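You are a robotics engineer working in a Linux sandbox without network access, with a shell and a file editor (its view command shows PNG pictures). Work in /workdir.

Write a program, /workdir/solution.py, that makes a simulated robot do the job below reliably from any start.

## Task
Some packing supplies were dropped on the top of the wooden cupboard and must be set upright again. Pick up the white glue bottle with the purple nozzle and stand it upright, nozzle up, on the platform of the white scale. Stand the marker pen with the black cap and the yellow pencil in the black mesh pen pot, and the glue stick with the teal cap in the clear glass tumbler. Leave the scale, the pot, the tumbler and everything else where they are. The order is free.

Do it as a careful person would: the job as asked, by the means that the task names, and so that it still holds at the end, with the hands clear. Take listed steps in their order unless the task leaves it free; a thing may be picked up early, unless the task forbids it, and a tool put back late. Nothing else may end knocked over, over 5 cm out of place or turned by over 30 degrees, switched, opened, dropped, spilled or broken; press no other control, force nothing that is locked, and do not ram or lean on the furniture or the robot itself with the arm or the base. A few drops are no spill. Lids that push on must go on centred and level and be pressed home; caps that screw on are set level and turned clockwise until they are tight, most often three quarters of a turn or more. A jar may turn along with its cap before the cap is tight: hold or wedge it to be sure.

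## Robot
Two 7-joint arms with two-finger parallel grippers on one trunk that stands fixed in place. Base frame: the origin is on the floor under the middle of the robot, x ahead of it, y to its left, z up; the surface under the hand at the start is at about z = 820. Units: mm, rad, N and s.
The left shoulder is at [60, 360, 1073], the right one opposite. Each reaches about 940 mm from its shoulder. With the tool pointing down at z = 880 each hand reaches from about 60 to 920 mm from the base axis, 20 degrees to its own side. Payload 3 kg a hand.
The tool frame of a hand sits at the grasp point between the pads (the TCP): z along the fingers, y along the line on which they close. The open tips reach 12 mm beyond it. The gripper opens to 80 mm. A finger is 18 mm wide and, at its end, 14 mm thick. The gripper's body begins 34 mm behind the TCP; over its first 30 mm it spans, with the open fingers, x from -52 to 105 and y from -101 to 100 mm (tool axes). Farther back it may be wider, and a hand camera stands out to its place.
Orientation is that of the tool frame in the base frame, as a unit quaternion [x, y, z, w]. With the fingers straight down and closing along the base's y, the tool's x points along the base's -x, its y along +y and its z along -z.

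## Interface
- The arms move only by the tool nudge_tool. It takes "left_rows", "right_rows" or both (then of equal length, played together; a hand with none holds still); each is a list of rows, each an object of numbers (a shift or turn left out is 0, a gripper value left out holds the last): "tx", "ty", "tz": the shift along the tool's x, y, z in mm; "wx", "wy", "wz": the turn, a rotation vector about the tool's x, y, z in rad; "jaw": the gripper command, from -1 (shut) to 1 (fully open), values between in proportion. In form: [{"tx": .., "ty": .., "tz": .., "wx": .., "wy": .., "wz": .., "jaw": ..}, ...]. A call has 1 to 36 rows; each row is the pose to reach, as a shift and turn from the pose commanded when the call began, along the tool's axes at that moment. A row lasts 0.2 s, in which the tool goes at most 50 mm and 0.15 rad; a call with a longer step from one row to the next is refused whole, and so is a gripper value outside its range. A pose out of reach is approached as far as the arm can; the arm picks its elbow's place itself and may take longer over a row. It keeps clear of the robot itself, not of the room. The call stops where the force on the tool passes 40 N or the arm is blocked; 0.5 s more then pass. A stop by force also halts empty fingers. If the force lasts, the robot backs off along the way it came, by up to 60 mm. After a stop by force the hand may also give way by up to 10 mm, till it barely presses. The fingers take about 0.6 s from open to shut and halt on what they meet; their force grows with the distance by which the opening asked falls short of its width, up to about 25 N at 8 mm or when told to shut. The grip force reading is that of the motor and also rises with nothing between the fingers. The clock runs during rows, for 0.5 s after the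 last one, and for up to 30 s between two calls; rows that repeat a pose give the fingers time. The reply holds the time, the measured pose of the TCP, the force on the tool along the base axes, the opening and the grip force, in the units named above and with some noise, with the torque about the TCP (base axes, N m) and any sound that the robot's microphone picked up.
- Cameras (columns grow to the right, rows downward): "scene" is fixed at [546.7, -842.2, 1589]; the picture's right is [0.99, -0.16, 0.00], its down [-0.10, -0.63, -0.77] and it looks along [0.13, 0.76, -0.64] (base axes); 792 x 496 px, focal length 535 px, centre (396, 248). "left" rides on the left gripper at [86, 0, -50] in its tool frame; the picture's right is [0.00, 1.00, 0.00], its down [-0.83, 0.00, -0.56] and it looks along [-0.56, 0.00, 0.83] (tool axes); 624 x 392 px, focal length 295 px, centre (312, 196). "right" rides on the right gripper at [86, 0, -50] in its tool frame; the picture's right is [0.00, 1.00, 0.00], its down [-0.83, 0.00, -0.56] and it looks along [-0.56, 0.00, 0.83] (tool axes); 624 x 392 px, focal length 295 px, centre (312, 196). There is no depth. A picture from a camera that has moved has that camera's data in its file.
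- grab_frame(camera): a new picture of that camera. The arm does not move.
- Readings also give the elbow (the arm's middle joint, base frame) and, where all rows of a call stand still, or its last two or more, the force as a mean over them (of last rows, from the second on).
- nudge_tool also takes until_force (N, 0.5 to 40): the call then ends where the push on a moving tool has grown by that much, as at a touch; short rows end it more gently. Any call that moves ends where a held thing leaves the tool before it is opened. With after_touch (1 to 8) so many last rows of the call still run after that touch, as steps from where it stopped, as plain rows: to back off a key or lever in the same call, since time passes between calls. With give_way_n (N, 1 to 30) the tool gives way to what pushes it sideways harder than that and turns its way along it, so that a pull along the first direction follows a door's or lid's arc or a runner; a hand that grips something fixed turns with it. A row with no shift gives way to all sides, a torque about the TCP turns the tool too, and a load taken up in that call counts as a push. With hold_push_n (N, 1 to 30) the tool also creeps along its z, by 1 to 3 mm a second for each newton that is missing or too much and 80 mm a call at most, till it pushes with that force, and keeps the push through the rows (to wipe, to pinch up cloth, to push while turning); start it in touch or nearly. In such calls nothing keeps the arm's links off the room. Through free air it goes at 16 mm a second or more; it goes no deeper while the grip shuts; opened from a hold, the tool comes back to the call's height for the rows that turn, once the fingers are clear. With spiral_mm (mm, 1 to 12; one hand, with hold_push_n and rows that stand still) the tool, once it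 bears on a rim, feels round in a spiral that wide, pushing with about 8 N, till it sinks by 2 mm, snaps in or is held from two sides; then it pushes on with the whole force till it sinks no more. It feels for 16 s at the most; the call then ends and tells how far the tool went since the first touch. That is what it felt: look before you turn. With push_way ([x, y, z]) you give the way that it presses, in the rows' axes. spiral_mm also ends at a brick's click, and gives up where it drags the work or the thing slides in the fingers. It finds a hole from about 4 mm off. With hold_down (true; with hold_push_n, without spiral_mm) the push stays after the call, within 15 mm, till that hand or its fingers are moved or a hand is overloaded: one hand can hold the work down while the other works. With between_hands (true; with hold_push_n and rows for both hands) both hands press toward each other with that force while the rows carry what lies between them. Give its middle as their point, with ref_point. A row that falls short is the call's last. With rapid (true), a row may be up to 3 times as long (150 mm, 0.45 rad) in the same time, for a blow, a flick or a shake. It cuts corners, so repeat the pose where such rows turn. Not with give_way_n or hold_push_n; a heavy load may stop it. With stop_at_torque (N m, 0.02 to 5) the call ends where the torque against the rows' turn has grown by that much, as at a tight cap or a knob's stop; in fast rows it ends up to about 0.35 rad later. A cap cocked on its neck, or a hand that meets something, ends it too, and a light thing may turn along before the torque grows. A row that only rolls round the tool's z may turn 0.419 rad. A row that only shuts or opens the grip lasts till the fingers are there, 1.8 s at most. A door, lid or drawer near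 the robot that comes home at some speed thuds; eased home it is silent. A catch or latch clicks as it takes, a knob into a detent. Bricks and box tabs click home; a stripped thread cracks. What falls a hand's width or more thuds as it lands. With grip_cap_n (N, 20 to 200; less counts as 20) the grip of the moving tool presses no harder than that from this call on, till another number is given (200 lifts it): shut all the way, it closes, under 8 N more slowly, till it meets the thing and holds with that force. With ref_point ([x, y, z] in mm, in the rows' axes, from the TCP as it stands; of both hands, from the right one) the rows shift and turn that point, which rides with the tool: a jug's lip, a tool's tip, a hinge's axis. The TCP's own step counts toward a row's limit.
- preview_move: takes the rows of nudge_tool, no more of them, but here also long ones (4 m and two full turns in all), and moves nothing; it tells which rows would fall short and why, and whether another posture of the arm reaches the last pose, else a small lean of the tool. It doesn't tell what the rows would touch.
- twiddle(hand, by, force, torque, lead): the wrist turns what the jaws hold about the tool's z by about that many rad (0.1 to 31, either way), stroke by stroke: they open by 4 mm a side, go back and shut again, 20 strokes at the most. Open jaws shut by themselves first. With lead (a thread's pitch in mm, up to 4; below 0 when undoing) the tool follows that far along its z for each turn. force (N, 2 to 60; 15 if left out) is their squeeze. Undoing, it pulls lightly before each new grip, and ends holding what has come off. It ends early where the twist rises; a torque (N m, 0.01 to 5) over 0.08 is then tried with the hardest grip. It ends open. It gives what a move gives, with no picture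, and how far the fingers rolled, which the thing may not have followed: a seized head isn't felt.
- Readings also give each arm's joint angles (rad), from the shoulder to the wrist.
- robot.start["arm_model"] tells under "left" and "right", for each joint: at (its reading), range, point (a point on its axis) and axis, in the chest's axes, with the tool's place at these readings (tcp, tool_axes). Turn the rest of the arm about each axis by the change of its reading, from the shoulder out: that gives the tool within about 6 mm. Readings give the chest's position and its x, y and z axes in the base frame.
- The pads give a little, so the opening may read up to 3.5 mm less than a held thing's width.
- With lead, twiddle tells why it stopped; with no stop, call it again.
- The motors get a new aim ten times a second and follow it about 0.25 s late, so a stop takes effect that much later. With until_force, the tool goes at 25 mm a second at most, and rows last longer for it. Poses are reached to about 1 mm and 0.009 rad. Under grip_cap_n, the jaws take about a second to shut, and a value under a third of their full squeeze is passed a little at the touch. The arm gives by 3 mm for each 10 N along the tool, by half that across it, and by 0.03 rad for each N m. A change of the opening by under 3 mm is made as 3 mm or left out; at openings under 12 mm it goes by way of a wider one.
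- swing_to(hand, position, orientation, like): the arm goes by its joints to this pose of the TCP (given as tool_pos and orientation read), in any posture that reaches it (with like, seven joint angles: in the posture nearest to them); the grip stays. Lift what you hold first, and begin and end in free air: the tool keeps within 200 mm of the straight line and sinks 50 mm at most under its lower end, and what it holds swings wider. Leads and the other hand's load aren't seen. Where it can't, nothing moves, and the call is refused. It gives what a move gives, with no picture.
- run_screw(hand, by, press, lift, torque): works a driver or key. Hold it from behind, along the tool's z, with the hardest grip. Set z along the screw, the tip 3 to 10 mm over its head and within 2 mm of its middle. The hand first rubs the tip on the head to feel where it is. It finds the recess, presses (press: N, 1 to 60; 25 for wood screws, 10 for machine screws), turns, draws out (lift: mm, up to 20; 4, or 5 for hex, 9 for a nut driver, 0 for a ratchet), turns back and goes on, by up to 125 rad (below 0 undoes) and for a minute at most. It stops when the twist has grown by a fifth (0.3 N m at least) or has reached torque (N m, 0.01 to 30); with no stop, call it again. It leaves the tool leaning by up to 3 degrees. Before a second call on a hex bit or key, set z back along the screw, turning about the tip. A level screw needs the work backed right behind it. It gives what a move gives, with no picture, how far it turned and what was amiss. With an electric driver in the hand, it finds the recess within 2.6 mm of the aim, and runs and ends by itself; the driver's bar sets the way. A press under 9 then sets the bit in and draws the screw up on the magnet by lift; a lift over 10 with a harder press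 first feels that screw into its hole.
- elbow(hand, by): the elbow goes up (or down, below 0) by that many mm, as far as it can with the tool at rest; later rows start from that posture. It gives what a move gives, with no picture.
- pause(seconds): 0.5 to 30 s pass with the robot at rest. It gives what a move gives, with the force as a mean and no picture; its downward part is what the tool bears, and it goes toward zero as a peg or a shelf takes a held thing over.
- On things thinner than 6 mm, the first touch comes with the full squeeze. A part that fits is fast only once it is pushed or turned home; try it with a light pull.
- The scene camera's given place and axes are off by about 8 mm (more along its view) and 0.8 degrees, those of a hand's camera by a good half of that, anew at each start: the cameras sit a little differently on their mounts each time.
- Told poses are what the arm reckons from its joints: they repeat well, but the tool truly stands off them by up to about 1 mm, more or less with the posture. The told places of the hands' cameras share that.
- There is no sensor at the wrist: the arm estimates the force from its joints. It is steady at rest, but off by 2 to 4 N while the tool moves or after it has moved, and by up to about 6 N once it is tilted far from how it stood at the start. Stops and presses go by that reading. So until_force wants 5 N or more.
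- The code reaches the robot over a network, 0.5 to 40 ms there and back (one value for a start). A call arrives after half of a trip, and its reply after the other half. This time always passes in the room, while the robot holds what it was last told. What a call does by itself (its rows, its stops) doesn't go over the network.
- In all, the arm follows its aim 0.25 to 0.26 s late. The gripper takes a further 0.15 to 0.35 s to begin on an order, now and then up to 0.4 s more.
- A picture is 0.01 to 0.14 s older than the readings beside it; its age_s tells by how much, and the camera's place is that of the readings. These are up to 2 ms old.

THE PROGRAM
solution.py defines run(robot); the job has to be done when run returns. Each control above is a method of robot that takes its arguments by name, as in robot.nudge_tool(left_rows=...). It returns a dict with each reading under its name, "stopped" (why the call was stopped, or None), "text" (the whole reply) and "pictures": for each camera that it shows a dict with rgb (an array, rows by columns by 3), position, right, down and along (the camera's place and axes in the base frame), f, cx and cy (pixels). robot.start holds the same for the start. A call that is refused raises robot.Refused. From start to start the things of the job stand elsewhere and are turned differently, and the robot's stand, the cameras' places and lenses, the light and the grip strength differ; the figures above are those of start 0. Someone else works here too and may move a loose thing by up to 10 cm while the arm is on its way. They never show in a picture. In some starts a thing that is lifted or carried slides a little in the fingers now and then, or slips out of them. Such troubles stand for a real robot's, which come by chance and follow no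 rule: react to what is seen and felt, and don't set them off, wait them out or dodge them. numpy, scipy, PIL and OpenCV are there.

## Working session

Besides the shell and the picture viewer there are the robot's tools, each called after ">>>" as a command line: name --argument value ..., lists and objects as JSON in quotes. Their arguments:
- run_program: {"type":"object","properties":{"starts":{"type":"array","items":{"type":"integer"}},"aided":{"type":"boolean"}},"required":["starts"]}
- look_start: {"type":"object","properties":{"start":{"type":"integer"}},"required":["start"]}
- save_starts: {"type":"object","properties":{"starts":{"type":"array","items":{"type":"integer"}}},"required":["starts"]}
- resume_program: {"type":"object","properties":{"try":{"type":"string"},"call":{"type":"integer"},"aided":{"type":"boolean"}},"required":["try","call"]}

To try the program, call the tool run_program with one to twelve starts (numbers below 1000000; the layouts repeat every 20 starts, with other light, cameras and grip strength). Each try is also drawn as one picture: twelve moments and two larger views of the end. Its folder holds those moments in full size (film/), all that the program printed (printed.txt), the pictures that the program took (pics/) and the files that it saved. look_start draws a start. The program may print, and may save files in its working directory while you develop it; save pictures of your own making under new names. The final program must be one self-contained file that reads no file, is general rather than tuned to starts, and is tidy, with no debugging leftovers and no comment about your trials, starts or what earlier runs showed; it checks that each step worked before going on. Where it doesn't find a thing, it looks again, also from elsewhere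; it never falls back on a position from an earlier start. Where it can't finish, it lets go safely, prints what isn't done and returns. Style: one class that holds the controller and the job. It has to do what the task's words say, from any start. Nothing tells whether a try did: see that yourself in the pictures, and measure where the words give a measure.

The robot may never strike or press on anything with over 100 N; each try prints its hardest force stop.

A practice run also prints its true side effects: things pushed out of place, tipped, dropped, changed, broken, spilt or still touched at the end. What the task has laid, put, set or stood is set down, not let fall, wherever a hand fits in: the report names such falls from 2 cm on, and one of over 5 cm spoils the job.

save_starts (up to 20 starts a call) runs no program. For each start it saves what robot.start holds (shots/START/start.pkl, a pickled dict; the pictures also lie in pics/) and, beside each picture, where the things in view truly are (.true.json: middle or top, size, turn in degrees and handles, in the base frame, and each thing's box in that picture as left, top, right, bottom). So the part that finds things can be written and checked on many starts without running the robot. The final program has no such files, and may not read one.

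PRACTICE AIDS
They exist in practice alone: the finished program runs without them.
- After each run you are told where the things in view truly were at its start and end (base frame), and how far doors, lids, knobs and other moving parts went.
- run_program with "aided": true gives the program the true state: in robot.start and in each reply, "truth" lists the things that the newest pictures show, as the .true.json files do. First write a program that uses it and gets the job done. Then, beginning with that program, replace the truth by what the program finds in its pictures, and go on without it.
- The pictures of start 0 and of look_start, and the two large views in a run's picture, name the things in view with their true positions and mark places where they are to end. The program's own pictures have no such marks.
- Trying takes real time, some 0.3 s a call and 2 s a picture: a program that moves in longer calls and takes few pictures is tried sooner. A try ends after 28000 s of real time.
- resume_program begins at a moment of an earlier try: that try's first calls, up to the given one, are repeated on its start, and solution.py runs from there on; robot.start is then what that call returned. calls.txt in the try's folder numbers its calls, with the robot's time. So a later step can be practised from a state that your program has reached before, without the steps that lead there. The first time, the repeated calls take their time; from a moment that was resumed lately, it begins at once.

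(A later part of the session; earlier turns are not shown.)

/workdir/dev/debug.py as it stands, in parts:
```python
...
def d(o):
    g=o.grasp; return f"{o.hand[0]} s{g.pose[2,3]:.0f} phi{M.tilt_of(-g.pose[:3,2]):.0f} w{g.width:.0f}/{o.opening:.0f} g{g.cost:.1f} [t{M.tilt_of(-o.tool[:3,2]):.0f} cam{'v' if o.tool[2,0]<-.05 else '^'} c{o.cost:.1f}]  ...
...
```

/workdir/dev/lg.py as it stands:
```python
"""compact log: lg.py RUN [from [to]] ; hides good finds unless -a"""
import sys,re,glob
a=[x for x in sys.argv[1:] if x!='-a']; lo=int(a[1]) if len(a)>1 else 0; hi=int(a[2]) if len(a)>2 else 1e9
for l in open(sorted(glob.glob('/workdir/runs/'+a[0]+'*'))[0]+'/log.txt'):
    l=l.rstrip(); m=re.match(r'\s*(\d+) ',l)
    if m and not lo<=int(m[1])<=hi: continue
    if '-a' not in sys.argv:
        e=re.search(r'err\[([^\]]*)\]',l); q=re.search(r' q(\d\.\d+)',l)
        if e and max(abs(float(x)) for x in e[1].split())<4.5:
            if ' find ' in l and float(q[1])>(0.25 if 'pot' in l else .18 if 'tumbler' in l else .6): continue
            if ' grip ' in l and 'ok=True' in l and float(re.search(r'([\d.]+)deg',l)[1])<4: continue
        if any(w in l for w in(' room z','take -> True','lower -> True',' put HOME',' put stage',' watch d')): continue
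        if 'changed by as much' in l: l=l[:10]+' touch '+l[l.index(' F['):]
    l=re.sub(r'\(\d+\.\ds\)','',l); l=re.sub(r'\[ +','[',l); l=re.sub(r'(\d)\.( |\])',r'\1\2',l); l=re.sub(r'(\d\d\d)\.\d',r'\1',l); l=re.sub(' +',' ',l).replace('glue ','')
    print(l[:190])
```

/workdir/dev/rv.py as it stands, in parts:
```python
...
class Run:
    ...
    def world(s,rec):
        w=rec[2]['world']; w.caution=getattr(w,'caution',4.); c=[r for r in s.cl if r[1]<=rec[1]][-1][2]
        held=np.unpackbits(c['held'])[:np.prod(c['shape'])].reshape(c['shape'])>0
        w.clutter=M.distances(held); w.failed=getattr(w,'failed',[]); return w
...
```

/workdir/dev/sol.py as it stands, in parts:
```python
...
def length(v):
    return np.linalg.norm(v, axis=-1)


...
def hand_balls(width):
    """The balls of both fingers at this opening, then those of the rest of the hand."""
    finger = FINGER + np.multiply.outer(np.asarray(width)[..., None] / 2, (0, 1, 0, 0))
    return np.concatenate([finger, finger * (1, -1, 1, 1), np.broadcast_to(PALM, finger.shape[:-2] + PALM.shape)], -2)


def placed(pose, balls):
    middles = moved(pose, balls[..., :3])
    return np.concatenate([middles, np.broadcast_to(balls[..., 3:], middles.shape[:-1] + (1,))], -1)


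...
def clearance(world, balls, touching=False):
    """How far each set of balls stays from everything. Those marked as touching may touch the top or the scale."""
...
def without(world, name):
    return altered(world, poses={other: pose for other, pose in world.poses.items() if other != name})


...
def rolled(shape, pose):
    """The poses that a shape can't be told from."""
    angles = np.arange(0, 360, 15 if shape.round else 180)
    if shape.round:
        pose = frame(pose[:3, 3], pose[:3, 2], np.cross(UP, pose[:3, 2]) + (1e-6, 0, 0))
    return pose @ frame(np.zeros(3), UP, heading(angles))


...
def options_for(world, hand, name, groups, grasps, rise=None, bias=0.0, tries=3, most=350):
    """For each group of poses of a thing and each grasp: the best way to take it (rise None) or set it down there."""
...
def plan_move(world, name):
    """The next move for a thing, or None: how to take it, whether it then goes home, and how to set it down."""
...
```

```bash
cd /workdir/dev; for s in 0 8 5; do echo == $s; python lg.py 011_start$s; done
```

```text
== 0
 40 59s PLAN stick c4: l s22 phi30 w24/50 g0.0 [t30 camv c7.9] @[795 545 869 ] -> stage l s22 phi30 w24/50 g0.0 [t30 camv c24.4] @[728 140 869] 
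 54 112s INHAND [12.7 0.1 30.9] w24.4 g24.9 z984
 63 136s touch F[0.0, -0.7, 1.6] z902
 67 137s TRUE stick moved [-2 2 -1] to [726, 141, 868] tilt 0
 71 142s PLAN stick c4: r s40 phi30 w24/50 g3.0 [t30 camv c3.6] @[726 143 869 ] -> HOME r s40 phi30 w24/33 g3.0 [t30 camv c14.7] @[779 -356 880] 
 84 164s INHAND [16.6 -0.5 36.9] w24.4 g24.7 z1004
 92 186s touch F[2.2, -0.3, 0.7] z921
 95 187s find tumbler v[30] q0.14 [809 -295 820] t0 err[30.2 62.5] tt0 
 96 187s TRUE stick moved [-2 0 0] to [777, -357, 881] tilt 0
100 193s PLAN bottle c4: r s54 phi90 w28/54 g4.0 [t0 cam^ c31.1] @[706 -342 841] -> HOME r s54 phi36 w28/54 g4.0 [t36 cam^ c36.3] @[713 252 926 ] 
116 211s PLAN bottle c4: r s54 phi90 w28/54 g4.0 [t0 cam^ c31.4] @[706 -342 841] -> HOME r s54 phi36 w28/54 g4.0 [t36 cam^ c36.5] @[713 252 926 ] 
128 239s INHAND [-39.1 -0.4 39.2] w29.2 g25.1 z938
128 245s route right 3 
129 245s INHAND [-17.4 0.4 52.7] w29.2 g25.2 z1034
130 247s INHAND [-8 0.1 55.8] w29.0 g25.1 z1026
131 251s REFUSED swing_to it found no way there; nothing moved {'hand': 'right', 'position': [712502795234917, 2513519954030776, 1050493091612043], 'like': [0.6755341447921589, 0.98805061701
137 259s grip v[40, 41] ok=True q0.77 moved[18.8 15.9 3.4] 34.2deg tilt34 err[0.3 1 0.2] tt34 w29.0 
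139 263s INHAND [-17.1 0 56.3] w28.8 g25.4 z1038
144 270s grip v[42, 43] ok=True q0.74 moved[-8.1 0.1 -0.3] 9.4deg tilt9 err[1.1 0.4 -0.1] tt9 w28.8 
147 279s touch F[-2.7, 0.0, -2.0] z966
155 286s PLAN bottle c4: l s0 phi45 w66/80 g1.2 [t45 cam^ c3.1] @[688 -219 908 ] -> HOME l s0 phi45 w66/80 g1.2 [t45 cam^ c5.6] @[713 252 926 ] 
169 311s INHAND [0.7 -0.1 0.9] w63.2 g24.3 z1043
178 334s touch F[2.2, -1.3, -1.6] z926
186 341s PLAN marker c4: l s56 phi77 w17/43 g0.6 [t13 camv c4.0] @[781 465 829] -> stage l s56 phi77 w17/43 g0.6 [t13 camv c17.5] @[668 -140 829] 
200 369s INHAND [-51.8 0.4 18.5] w19.2 g25.5 z965
201 376s INHAND [-50.1 1.4 24.9] w19.2 g25.5 z1132
206 383s grip v[58, 59] ok=True q0.74 moved[-1.6 1.6 -5.5] 6.5deg tilt84 err[-0.9 -0.1 0.5] tt7 w19.2 
209 390s touch F[0.9, -1.5, 1.0] z836
217 397s PLAN marker c4: r s56 phi57 w17/43 g0.6 [t33 cam^ c3.6] @[668 -139 829] -> HOME r s56 phi57 w17/43 g0.6 [t49 camv c10.3] @[855 -243 891] 
230 421s INHAND [43.4 -0.7 36.8] w19.4 g24.8 z965
236 437s find pen pot v[66] q0.10 [851 -243 820] t0 err[-0.2 2 ] tt0 
239 448s touch F[-0.5, -1.3, 0.3] z948
243 449s TRUE marker pen moved [15 3 -2] to [869, -243, 890] tilt 70
247 454s PLAN pencil c4: r s55 phi57 w8/34 g1.0 [t33 cam^ c4.1] @[718 -8.7 824] -> HOME r s55 phi57 w8/34 g1.0 [t49 camv c13.9] @[847 -224 908] 
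261 481s INHAND [41.6 0.6 40.2] w6.2 g24.9 z956
267 495s find pen pot v[74] q0.25 [854 -246 820] t0 err[2.2 -1.8] tt0 
270 504s touch F[-1.0, -2.0, 2.0] z966
274 506s TRUE pencil moved [17 -7 -14] to [863, -232, 895] tilt 91
274 506s TRUE marker pen moved [0 -3 0] to [869, -246, 890] tilt 69
278 511s REVIEW
299 542s end real 1220s
== 8
 40 59s PLAN stick c4: l s40 phi45 w24/50 g3.0 [t45 cam^ c3.7] @[773 465 868] -> HOME l s40 phi45 w24/33 g3.0 [t45 cam^ c15.9] @[679 -276 879] 
 53 106s INHAND [-24.8 0.1 32.2] w23.8 g30.8 z1003
 61 129s touch F[0.1, -2.5, 0.6] z920
 69 135s PLAN bottle c4: r s-60 phi105 w66/80 g2.8 [t15 cam^ c13.3] @[748 -308 840] -> stage r s-60 phi105 w66/80 g2.8 [t15 cam^ c25.9] @[668 160 840] 
 86 159s PLAN bottle c4: r s-60 phi105 w65/80 g4.8 [t18 cam^ c16.0] @[748 -308 840] -> stage r s-60 phi105 w65/80 g4.8 [t18 cam^ c30.2] @[668 140 840] 
 99 190s INHAND [57 -1.3 20 ] w63.6 g30.7 z976
101 201s INHAND [55.5 -0.1 22.5] w63.6 g30.6 z908
108 215s touch F[0.0, -1.0, -1.3] z846
116 222s PLAN bottle c4: l s-20 phi77 w66/80 g0.2 [t13 camv c2.8] @[668 140 840] -> HOME l s-20 phi77 w66/80 g0.2 [t77 cam^ c7.9] @[713 299 925] 
129 246s INHAND [19.4 0.1 -4 ] w63.2 g30.2 z976
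138 268s touch F[-1.9, -4.2, -1.7] z904
146 274s PLAN marker c4: l s32 phi77 w17/43 g0.2 [t13 cam^ c2.7] @[623 460 828] -> stage l s32 phi77 w17/43 g0.2 [t13 cam^ c14.8] @[688 -140 828] 
160 301s INHAND [28.5 -0.8 13.7] w19.1 g30.9 z964
169 324s touch F[-0.9, -1.8, 1.2] z836
173 325s TRUE marker pen moved [4 7 -1] to [690, -131, 829] tilt 55
177 331s PLAN marker c4: r s56 phi65 w17/43 g0.6 [t25 cam^ c3.0] @[691 -132 828] -> HOME r s56 phi65 w17/43 g0.6 [t57 camv c9.4] @[843 -226 890] 
191 357s INHAND [45.4 -0.7 29.5] w17.2 g31.0 z963
197 373s find pen pot v[56] q0.10 [840 -226 819] t0 err[0.5 1.2] tt0 
199 374s INHAND [68.8 2.2 64.7] w0.0 g24.2 z889
199 378s stop[nudge_tool] hand): the held thing left the tool; the commanded pose is now the measured one F[-0.4, -1.1, 1.6] z982
199 378s BACK OFF RuntimeError: the marker slipped out of the fingers
208 392s PLAN pencil c4: r s55 phi65 w8/34 g1.0 [t25 cam^ c3.1] @[719 39.8 823] -> HOME r s55 phi65 w8/34 g1.0 [t57 camv c13.4] @[823 -224 908] 
219 415s touch F[0.6, -0.2, 1.5] z835
222 417s INHAND [43.3 0.5 33.9] w5.9 g30.9 z957
231 442s touch F[1.3, -2.7, 2.3] z965
234 443s find pen pot v[64] q0.22 [843 -226 819] t0 err[3 0.2] tt0 
235 443s TRUE pencil moved [18 15 -13] to [840, -209, 896] tilt 64
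235 443s TRUE marker pen moved [-3 -12 -4] to [845, -224, 885] tilt 68
239 448s find pencil v[66, 67] q0.58 [989 -280 823] t90 err[149 -71.2 -72.3] tt64 
243 456s REVIEW
264 489s end real 1085s
== 5
 40 61s PLAN stick c4: l s22 phi30 w24/50 g0.0 [t30 cam^ c3.7] @[924 257 868] -> stage l s22 phi30 w24/50 g0.0 [t30 cam^ c23.9] @[696 40 868] 
 53 108s INHAND [-7.6 1 20.6] w24.0 g37.6 z1004
 61 130s touch F[-0.8, -0.4, -0.3] z890
 64 130s grip v[21, 22] ok=True q0.69 moved[1.9 0.5 10.2] 0.6deg tilt1 err[1.7 1.3 9.6] tt1 w24.0 
 65 130s TRUE stick moved [0 2 -1] to [696, 41.0, 869] tilt 3
 69 136s PLAN stick c4: r s40 phi30 w24/50 g3.0 [t30 cam^ c3.2] @[695 44 868] -> HOME r s40 phi30 w24/33 g3.0 [t30 cam^ c17.7] @[949 -389 879] 
 82 157s INHAND [-16.5 0.6 35.9] w24.0 g37.5 z1003
 90 179s touch F[1.6, 1.2, 1.6] z919
 98 185s PLAN bottle c4: r s-30 phi77 w65/80 g3.2 [t16 camv c11.4] @[770 -397 840] -> HOME r s-30 phi77 w65/80 g3.2 [t77 cam^ c21.3] @[761 202 925] 
114 206s PLAN bottle c4: r s-30 phi77 w65/80 g3.2 [t16 camv c11.3] @[770 -397 840] -> HOME r s-30 phi77 w65/80 g3.2 [t77 cam^ c21.0] @[761 202 925] 
127 239s INHAND [31.8 0.1 -3.6] w62.9 g37.5 z976
136 260s touch F[1.3, 0.9, -1.9] z893
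144 266s PLAN marker c4: l s32 phi90 w17/43 g0.2 [t0 cam^ c1.9] @[640 553 828] -> stage l s32 phi90 w17/43 g0.2 [t0 cam^ c15.3] @[716 0 828] 
157 292s INHAND [-31.5 -0.4 3.9] w18.9 g37.8 z964
166 315s touch F[-2.8, 1.3, -1.3] z835
170 316s TRUE marker pen moved [1 8 -2] to [717, 9.0, 829] tilt 54
174 321s PLAN marker c4: r s56 phi65 w17/43 g0.6 [t25 cam^ c3.3] @[716 9.2 828] -> HOME r s56 phi65 w17/43 g0.6 [t57 camv c9.3] @[836 -344 890] 
187 345s INHAND [49.3 -0.5 30.7] w17.0 g37.5 z964
188 351s INHAND [48.5 -0.9 33.7] w17.0 g37.8 z1100
189 353s INHAND [47.9 -1.3 37.3] w16.7 g38.3 z1010
193 359s grip v[56, 57] ok=True q0.75 moved[1.8 4.3 -4.2] 4.2deg tilt4 err[-1.9 -0.1 -0.5] tt88 w16.7 
193 359s find pen pot v[56] q0.22 [836 -345 819] t0 err[0 0.5] tt0 
196 370s touch F[2.3, 0.7, -0.9] z952
199 371s find pen pot v[58] q0.18 [832 -343 819] t0 err[-3.8 3 ] tt0 
200 371s TRUE marker pen moved [-3 6 -6] to [835, -339, 886] tilt 59
204 376s find marker v[60, 61] q0.73 [868 -389 828] t90 err[33.7 -50 -57.8] tt59 
204 376s PLAN marker c4: NONE 
220 400s PLAN marker c4: NONE 
220 400s PLAN marker c-3: NONE 
220 400s PLAN marker c-10: NONE 
220 400s PLAN marker c-17: NONE 
220 400s PLAN pencil c4: r s55 phi77 w8/34 g1.0 [t13 camv c3.4] @[767 -59.1 823] -> HOME r s55 phi77 w8/34 g1.0 [t69 cam^ c10.5] @[842 -342 907] 
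231 451s touch F[1.1, 1.5, 0.9] z833
233 452s TRUE pencil moved [0 1 0] to [767, -60.0, 824] tilt 23
234 454s INHAND [-50 -0.8 22.7] w5.4 g38.2 z957
236 465s aim left failed [842 -342 957]
241 467s TRUE pen pot moved [2 15 0] to [838, -331, 869] tilt 0
241 467s TRUE marker pen moved [3 16 -1] to [838, -323, 885] tilt 62
242 475s touch F[1.9, 1.7, 1.6] z964
246 476s TRUE pencil moved [6 -1 -14] to [849, -344, 895] tilt 55
253 485s find pencil v[73, 74, 75] q0.65 [854 -353 891] t24 err[5.7 -9.4 -3.2] tt55 
253 485s REVIEW
276 518s find pencil v[81, 82] q0.76 [857 -353 889 ] t25 err[8.4 -9.1 -6 ] tt55 
277 523s end real 1168s
```

```bash
cd /workdir/dev; python lg.py 011_start11; grep -h "watch d" ../runs/011*/log.txt | awk '{printf "%s %s %s; ", $4,$5,$6}'
```

```text
 41 59s PLAN bottle c4: r s0 phi45 w66/80 g1.2 [t1 cam^ c4.1] @[722 -293 895] -> stage r s0 phi45 w66/80 g1.2 [t45 cam^ c13.0] @[708 -100 908] 
 54 111s INHAND [-0 -1.1 2.8] w62.2 g36.4 z1031
 63 134s touch F[-2.8, 1.7, -3.3] z909
 71 140s PLAN bottle c4: l s0 phi45 w66/80 g1.2 [t45 cam^ c3.9] @[708 -97.1 908] -> HOME l s0 phi45 w66/80 g1.2 [t45 cam^ c6.4] @[713 349 926] 
 85 164s INHAND [-0.4 -0.5 0.5] w62.2 g36.7 z1042
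 94 187s touch F[1.2, -2.0, 0.1] z926
 97 188s find scale v[30] q0.64 [698 344 820] t0 err[2 -5.5] tt0 
102 193s PLAN stick c4: l s40 phi30 w24/50 g3.0 [t30 camv c4.1] @[793 491 869] -> HOME l s40 phi30 w24/33 g3.0 [t30 camv c15.8] @[715 -219 880] 
116 216s INHAND [17.1 1.4 37.1] w24.1 g37.1 z1003
125 239s touch F[-1.3, 0.6, -0.3] z921
133 246s PLAN marker c4: l s8 phi90 w17/31 g0.0 [t0 cam^ c3.0] @[551 441 829] -> stage l s8 phi90 w17/43 g0.0 [t0 cam^ c15.3] @[668 -80 829] 
149 273s take -> False w31.1 F[0.4, 0.8, -0.5]
149 273s PLAN marker c4: l s32 phi90 w17/31 g0.2 [t0 cam^ c2.9] @[551 440 829] -> stage l s32 phi90 w17/43 g0.2 [t0 cam^ c15.5] @[668 -80 829] 
151 283s swing posture off 0.16
159 289s take -> False w79.5 F[1.9, 0.1, -0.1]
159 289s PLAN marker c4: l s32 phi90 w17/31 g0.2 [t0 cam^ c2.9] @[551 440 829] -> stage l s32 phi90 w17/43 g0.2 [t0 cam^ c15.5] @[668 -80 829] 
161 298s swing posture off 0.17
173 312s take -> False w31.4 F[0.2, 0.1, -1.2]
173 312s PLAN marker c4: l s32 phi90 w17/31 g0.2 [t0 cam^ c2.9] @[550 440 829] -> stage l s32 phi90 w17/43 g0.2 [t0 cam^ c15.5] @[668 -80 829] 
175 321s swing posture off 0.18
187 335s take -> False w31.6 F[1.5, 0.6, -1.1]
187 335s PLAN marker c4: l s32 phi90 w17/31 g0.2 [t0 cam^ c2.9] @[551 440 829] -> stage l s32 phi90 w17/43 g0.2 [t0 cam^ c15.5] @[668 -80 829] 
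201 360s take -> False w30.8 F[1.4, 0.3, -0.5]
201 360s PLAN marker c4: l s32 phi90 w17/31 g0.2 [t0 cam^ c2.9] @[551 440 829] -> stage l s32 phi90 w17/43 g0.2 [t0 cam^ c15.5] @[668 -80 829] 
203 370s swing posture off 0.16
215 383s take -> False w31.6 F[0.5, -0.2, 0.0]
215 383s PLAN marker c4: l s32 phi90 w17/31 g0.2 [t0 cam^ c2.9] @[551 440 829] -> stage l s32 phi90 w17/43 g0.2 [t0 cam^ c15.5] @[668 -80 829] 
217 393s swing posture off 0.17
229 406s take -> False w30.8 F[-0.2, -1.1, 0.2]
229 406s PLAN marker c4: l s32 phi90 w17/31 g0.2 [t0 cam^ c3.0] @[550 440 829] -> stage l s32 phi90 w17/43 g0.2 [t0 cam^ c15.5] @[668 -80 829] 
231 416s swing posture off 0.18
239 422s take -> False w79.8 F[0.1, 0.7, -0.4]
239 422s PLAN marker c4: l s32 phi90 w17/31 g0.2 [t0 cam^ c3.0] @[550 440 829] -> stage l s32 phi90 w17/43 g0.2 [t0 cam^ c15.5] @[668 -80 829] 
253 447s take -> False w31.4 F[0.0, 0.6, -1.3]
253 447s PLAN marker c4: l s32 phi90 w17/31 g0.2 [t0 cam^ c2.9] @[550 440 829] -> stage l s32 phi90 w17/43 g0.2 [t0 cam^ c15.5] @[668 -80 829] 
255 459s swing posture off 0.15
267 472s take -> False w31.1 F[0.2, 1.7, 0.2]
267 472s PLAN marker c4: l s32 phi90 w17/31 g0.2 [t0 cam^ c2.9] @[550 440 829] -> stage l s32 phi90 w17/43 g0.2 [t0 cam^ c15.5] @[668 -80 829] 
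269 482s swing posture off 0.17
281 495s take -> False w31.1 F[-0.7, -0.7, -0.3]
281 495s PLAN marker c4: l s32 phi90 w17/31 g0.2 [t0 cam^ c2.9] @[550 440 829] -> stage l s32 phi90 w17/43 g0.2 [t0 cam^ c15.5] @[668 -80 829] 
283 505s swing posture off 0.17
295 519s take -> False w30.8 F[-0.3, 0.5, -0.7]
295 519s PLAN pencil c4: r s38 phi65 w8/34 g0.2 [t25 cam^ c3.0] @[719 89.2 824] -> HOME r s38 phi65 w8/34 g0.2 [t57 camv c10.0] @[838 -214 909] 
307 544s touch F[-1.6, -1.9, 0.0] z835
310 547s INHAND [28.4 0.6 27.2] w5.9 g36.9 z958
319 571s touch F[-1.6, -1.3, 2.1] z948
322 572s find pen pot v[91] q0.14 [836 -225 820] t0 err[-1.2 0.5] tt0 
323 572s TRUE pencil moved [14 -6 -15] to [851, -219, 895] tilt 63
327 577s find pencil v[93, 94] q0.61 [841 -210 906 ] t32 err[-9.4 8.4 11 ] tt63 
327 577s REVIEW
357 616s PLAN marker c4: l s-12 phi77 w17/43 g0.0 [t13 cam^ c2.7] @[551 440 829] -> stage l s-12 phi77 w17/43 g0.0 [t13 cam^ c24.4] @[668 -80 829] 
369 640s TRUE marker pen moved [2 0 0] to [551, 442, 829] tilt 0
370 642s INHAND [-12.6 -0.9 5.1] w15.7 g36.8 z963
379 665s touch F[0.4, -0.4, 0.6] z838
387 671s PLAN marker c4: r s56 phi65 w17/43 g0.6 [t25 cam^ c3.0] @[669 -80.8 829] -> HOME r s56 phi65 w17/43 g0.6 [t57 camv c20.2] @[853 -242 891] 
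400 696s INHAND [46 -0.6 29.9] w19.0 g36.6 z965
406 711s find pen pot v[114] q0.12 [838 -218 820] t0 err[0 8] tt0 
409 721s touch F[-0.9, 0.0, 1.6] z947
413 722s TRUE pencil moved [-11 11 1] to [840, -208, 896] tilt 56
413 722s TRUE marker pen moved [-6 17 -6] to [847, -226, 886] tilt 64
417 728s find marker v[118, 119] q0.47 [877 -312 829] t90 err[30.3 -86.4 -56.5] tt64 
421 736s REVIEW
442 770s end real 1555s
d284 el33 side0.73; d474 el33 side0.84; d365 el32 side0.84; d359 el19 side0.92; d464 el31 side0.70; d284 el33 side0.73; d476 el33 side0.84; d366 el23 side0.92; d358 el19 side0.82; d458 el18 side0.32; d375 el35 side0.71; d376 el35 side0.82; d358 el19 side0.94; d287 el25 side0.88; d370 el44 side0.72; d465 el21 side0.81; d284 el33 side0.83; d458 el18 side0.95; d376 el35 side0.79; d980 el19 side0.02; d296 el36 side0.57; d364 el32 side0.72; d469 el43 side0.42; d357 el19 side0.94; d376 el35 side0.71; d296 el37 side0.77; 
```

```bash
cd /workdir/dev; python lg.py 011_start11 133 175 -a | cut -c1-150; python lg.py 011_start0 128 150 -a | cut -c1-150; grep REFUSED ../runs/011_start0/log.txt; python lg.py 011_start5 231 254 -a | cut -c1-150; python rv.py 011_start5 60,61,73,74,75,81
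```

```text
133 246s find stick v[39, 40] q0.82 [714 -218 880] t0 err[0.2 -0.9 0.9] tt0 
133 246s PLAN marker c4: l s8 phi90 w17/31 g0.0 [t0 cam^ c3.0] @[551 441 829] -> stage l s8 phi90 w17/43 g0.0 [t0 cam^ c15.3] @[668 -80 829] 
139 261s find marker v[41] q0.99 [551 440 829] t90 err[2 -1.6 0.5] tt0 
143 268s find marker v[42] q0.88 [551 439 829] t90 err[2.2 -2.1 0.5] tt0 
149 273s find marker v[43, 44] q1.01 [551 440 829] t90 err[2 -1.2 0.5] tt0 
149 273s take -> False w31.1 F[0.4, 0.8, -0.5]
149 273s PLAN marker c4: l s32 phi90 w17/31 g0.2 [t0 cam^ c2.9] @[551 440 829] -> stage l s32 phi90 w17/43 g0.2 [t0 cam^ c15.5] @[668 -80 829] 
151 283s swing posture off 0.16
153 284s find marker v[45] q0.95 [551 440 829] t90 err[2.3 -1.7 0.5] tt0 
159 289s find marker v[46, 47] q0.99 [551 440 829] t90 err[2.1 -1.4 0.5] tt0 
159 289s take -> False w79.5 F[1.9, 0.1, -0.1]
159 289s PLAN marker c4: l s32 phi90 w17/31 g0.2 [t0 cam^ c2.9] @[551 440 829] -> stage l s32 phi90 w17/43 g0.2 [t0 cam^ c15.5] @[668 -80 829] 
161 298s swing posture off 0.17
163 299s find marker v[48] q0.95 [551 440 829] t90 err[2 -1.9 0.5] tt0 
167 307s find marker v[49] q0.85 [551 439 829] t90 err[2.3 -2.7 0.5] tt0 
173 312s find marker v[50, 51] q0.99 [550 440 829] t90 err[1.8 -1.5 0.5] tt0 
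173 312s take -> False w31.4 F[0.2, 0.1, -1.2]
173 312s PLAN marker c4: l s32 phi90 w17/31 g0.2 [t0 cam^ c2.9] @[550 440 829] -> stage l s32 phi90 w17/43 g0.2 [t0 cam^ c15.5] @[668 -80 829] 
175 321s swing posture off 0.18
128 239s INHAND [-39.1 -0.4 39.2] w29.2 g25.1 z938
128 245s take -> True w29.2 F[-1.4, -1.2, -2.5]
128 245s put HOME r s54 phi36 w28/54 g4.0 [t36 cam^ c5.6] @[713 252 926 ] 
128 245s route right 3 
129 245s INHAND [-17.4 0.4 52.7] w29.2 g25.2 z1034
130 247s INHAND [-8 0.1 55.8] w29.0 g25.1 z1026
131 251s REFUSED swing_to it found no way there; nothing moved {'hand': 'right', 'position': [712502795234917, 2513519954030776, 1050493091612043], 'l
134 258s watch d365 el32 side0.84 
137 259s grip v[40, 41] ok=True q0.77 moved[18.8 15.9 3.4] 34.2deg tilt34 err[0.3 1 0.2] tt34 w29.0 
137 259s find scale v[40, 41] q0.83 [698 252 820] t0 err[2 2] tt0 
137 259s put stage r s56 phi2 w28/54 g0.0 [t2 cam^ c1.2] @[688 -220 908] 
139 263s INHAND [-17.1 0 56.3] w28.8 g25.4 z1038
141 269s watch d359 el19 side0.92 
144 270s grip v[42, 43] ok=True q0.74 moved[-8.1 0.1 -0.3] 9.4deg tilt9 err[1.1 0.4 -0.1] tt9 w28.8 
144 270s put stage r s58 phi11 w28/54 g0.0 [t11 cam^ c1.0] @[688 -220 908] 
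147 279s stop[nudge_tool] hand): the force on the tool changed by as much as was asked; the commanded pose now lies on the row's line, as far along as
150 280s grip v[44, 45] ok=True q0.79 moved[0.7 0.2 0.9] 0.4deg tilt0 err[1.8 0.4 0.8] tt0 w28.8 
150 280s lower -> True dz-0.1
131  251s    REFUSED swing_to it found no way there; nothing moved {'hand': 'right', 'position': [712.3502795234917, 251.03519954030776, 1050.0493091612043], 'like': [0.6755341447921589, 0.9880506170163578, 0.16464916871588828, 0.8327836251450785, -0.2341992322403739, 0.7058164429108873, -2.9876924058018295], 'orientation': [0.8937005548532628, 0.32528038780078844, 0.290381710123071, -0.10569034957430883]} from {'left': array([-0.1, -0.4, -0.1,  2.2, -0. ,  1.3, -1. ]), 'right': array([ 0.5,  0.7,  0.1,  1.3, -0.1,  0.8, -1. ])}
231 451s stop[nudge_tool] hand): the force on the tool changed by as much as was asked; the commanded pose now lies on the row's line, as far along as
233 452s TRUE pencil moved [0 1 0] to [767, -60.0, 824] tilt 23
234 454s INHAND [-50 -0.8 22.7] w5.4 g38.2 z957
234 460s take -> True w5.4 F[0.8, 0.6, -0.9]
234 460s put HOME r s55 phi77 w8/34 g1.0 [t69 cam^ c7.0] @[842 -342 907] 
236 465s aim left failed [842 -342 957]
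236 465s watch d980 el19 side0.02 
239 466s grip v[69, 70] ok=True q0.55 moved[-0.4 -1.7 1.8] 0.5deg tilt8 err[-1.1 -0.3 1.3] tt83 w5.4 
239 466s put HOME r s53 phi77 w8/34 g0.0 [t69 cam^ c6.1] @[842 -342 907] 
241 467s TRUE pen pot moved [2 15 0] to [838, -331, 869] tilt 0
241 467s TRUE marker pen moved [3 16 -1] to [838, -323, 885] tilt 62
242 475s stop[nudge_tool] hand): the force on the tool changed by as much as was asked; the commanded pose now lies on the row's line, as far along as
245 476s grip v[71, 72] ok=True q0.03 moved[0 0 0] 0.0deg tilt8 err[-0.7 0 1.5] tt83 w5.4 
245 476s lower -> True dz2.6
246 476s TRUE pencil moved [6 -1 -14] to [849, -344, 895] tilt 55
253 485s find pencil v[73, 74, 75] q0.65 [854 -353 891] t24 err[5.7 -9.4 -3.2] tt55 
253 485s REVIEW
```

View /workdir/view/a.png

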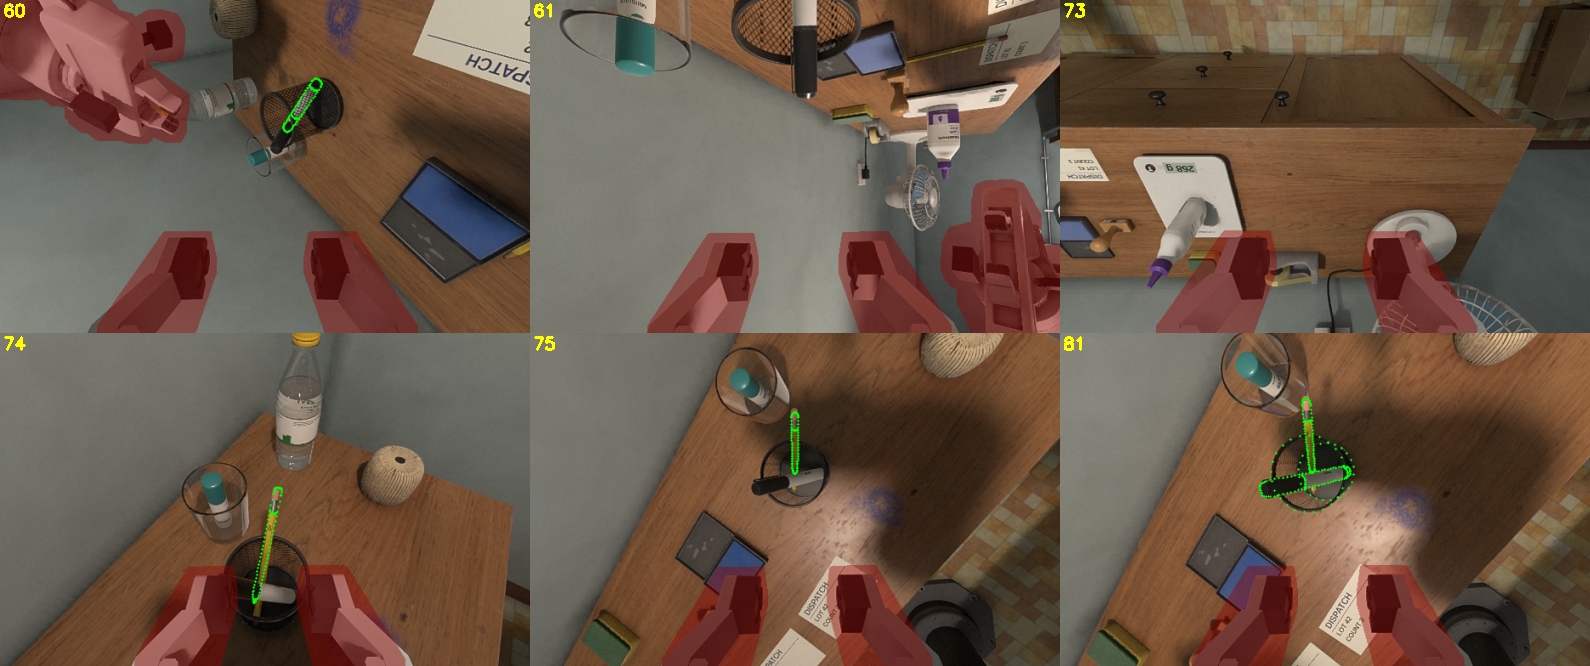

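```bash
cd /workdir/dev; cat > t6.py <<'E'
from rv import *
from debug import d
n='marker'
R=Run('011_start11'); W=R.world([x for x in R.recs if x[0]=='plan' and x[1]==149][0])
p=M.plan_move(W,n); o=p.take; print(d(o),o.entry)
for k in (153,163,167):
    f=[x for x in R.recs if x[0]=='find' and x[1]==k][0][2]; W.poses[n]=f['result'][0]; W.postures=f['world'].postures
    poses=M.rolled(M.SHAPES[n],W.poses[n]); bias=20*M.length(poses[:,:3,0]-o.thing[:3,0])
    fr=M.options_for(W,o.hand,n,poses[None],[o.grasp],None,bias).get((0,0)); print(k,fr and d(fr),W.postures['left'])
    T=poses[bias.argmin()]@o.grasp.pose; B=M.placed(T,M.hand_balls(o.opening)); c=M.clearance(M.without(W,n),B[:,None],M.FINGERS[:,None]); print(c.min(),c.argmin(),B[c.argmin()],W.poses['scale'][:3,3])
E
python t6.py
```

```text
l s32 phi90 w17/31 g0.2 [t0 cam^ c2.9] @[551.  440.8 829.5] [ 0.   0.  -0.1  2.4  0.   0.7  1.5]
153 None [-0.1  0.   0.   2.4 -0.   0.7  1.5]
-0.8827713543142153 19 [576.9 408.3 842.5   9.5] [695.5 349.5 820.9]
163 l s32 phi90 w17/31 g0.2 [t0 cam^ c2.9] @[551.  440.1 829.5] [-0.1  0.   0.   2.4  0.   0.7  1.5]
26.599999999682836 22 [629.  408.1 890.5  25. ] [695.5 349.5 820.9]
167 None [-0.1  0.2  0.   2.4 -0.   0.5  1.5]
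-0.9927515962425986 19 [577.  407.3 842.5   9.5] [695.5 349.5 820.9]
```

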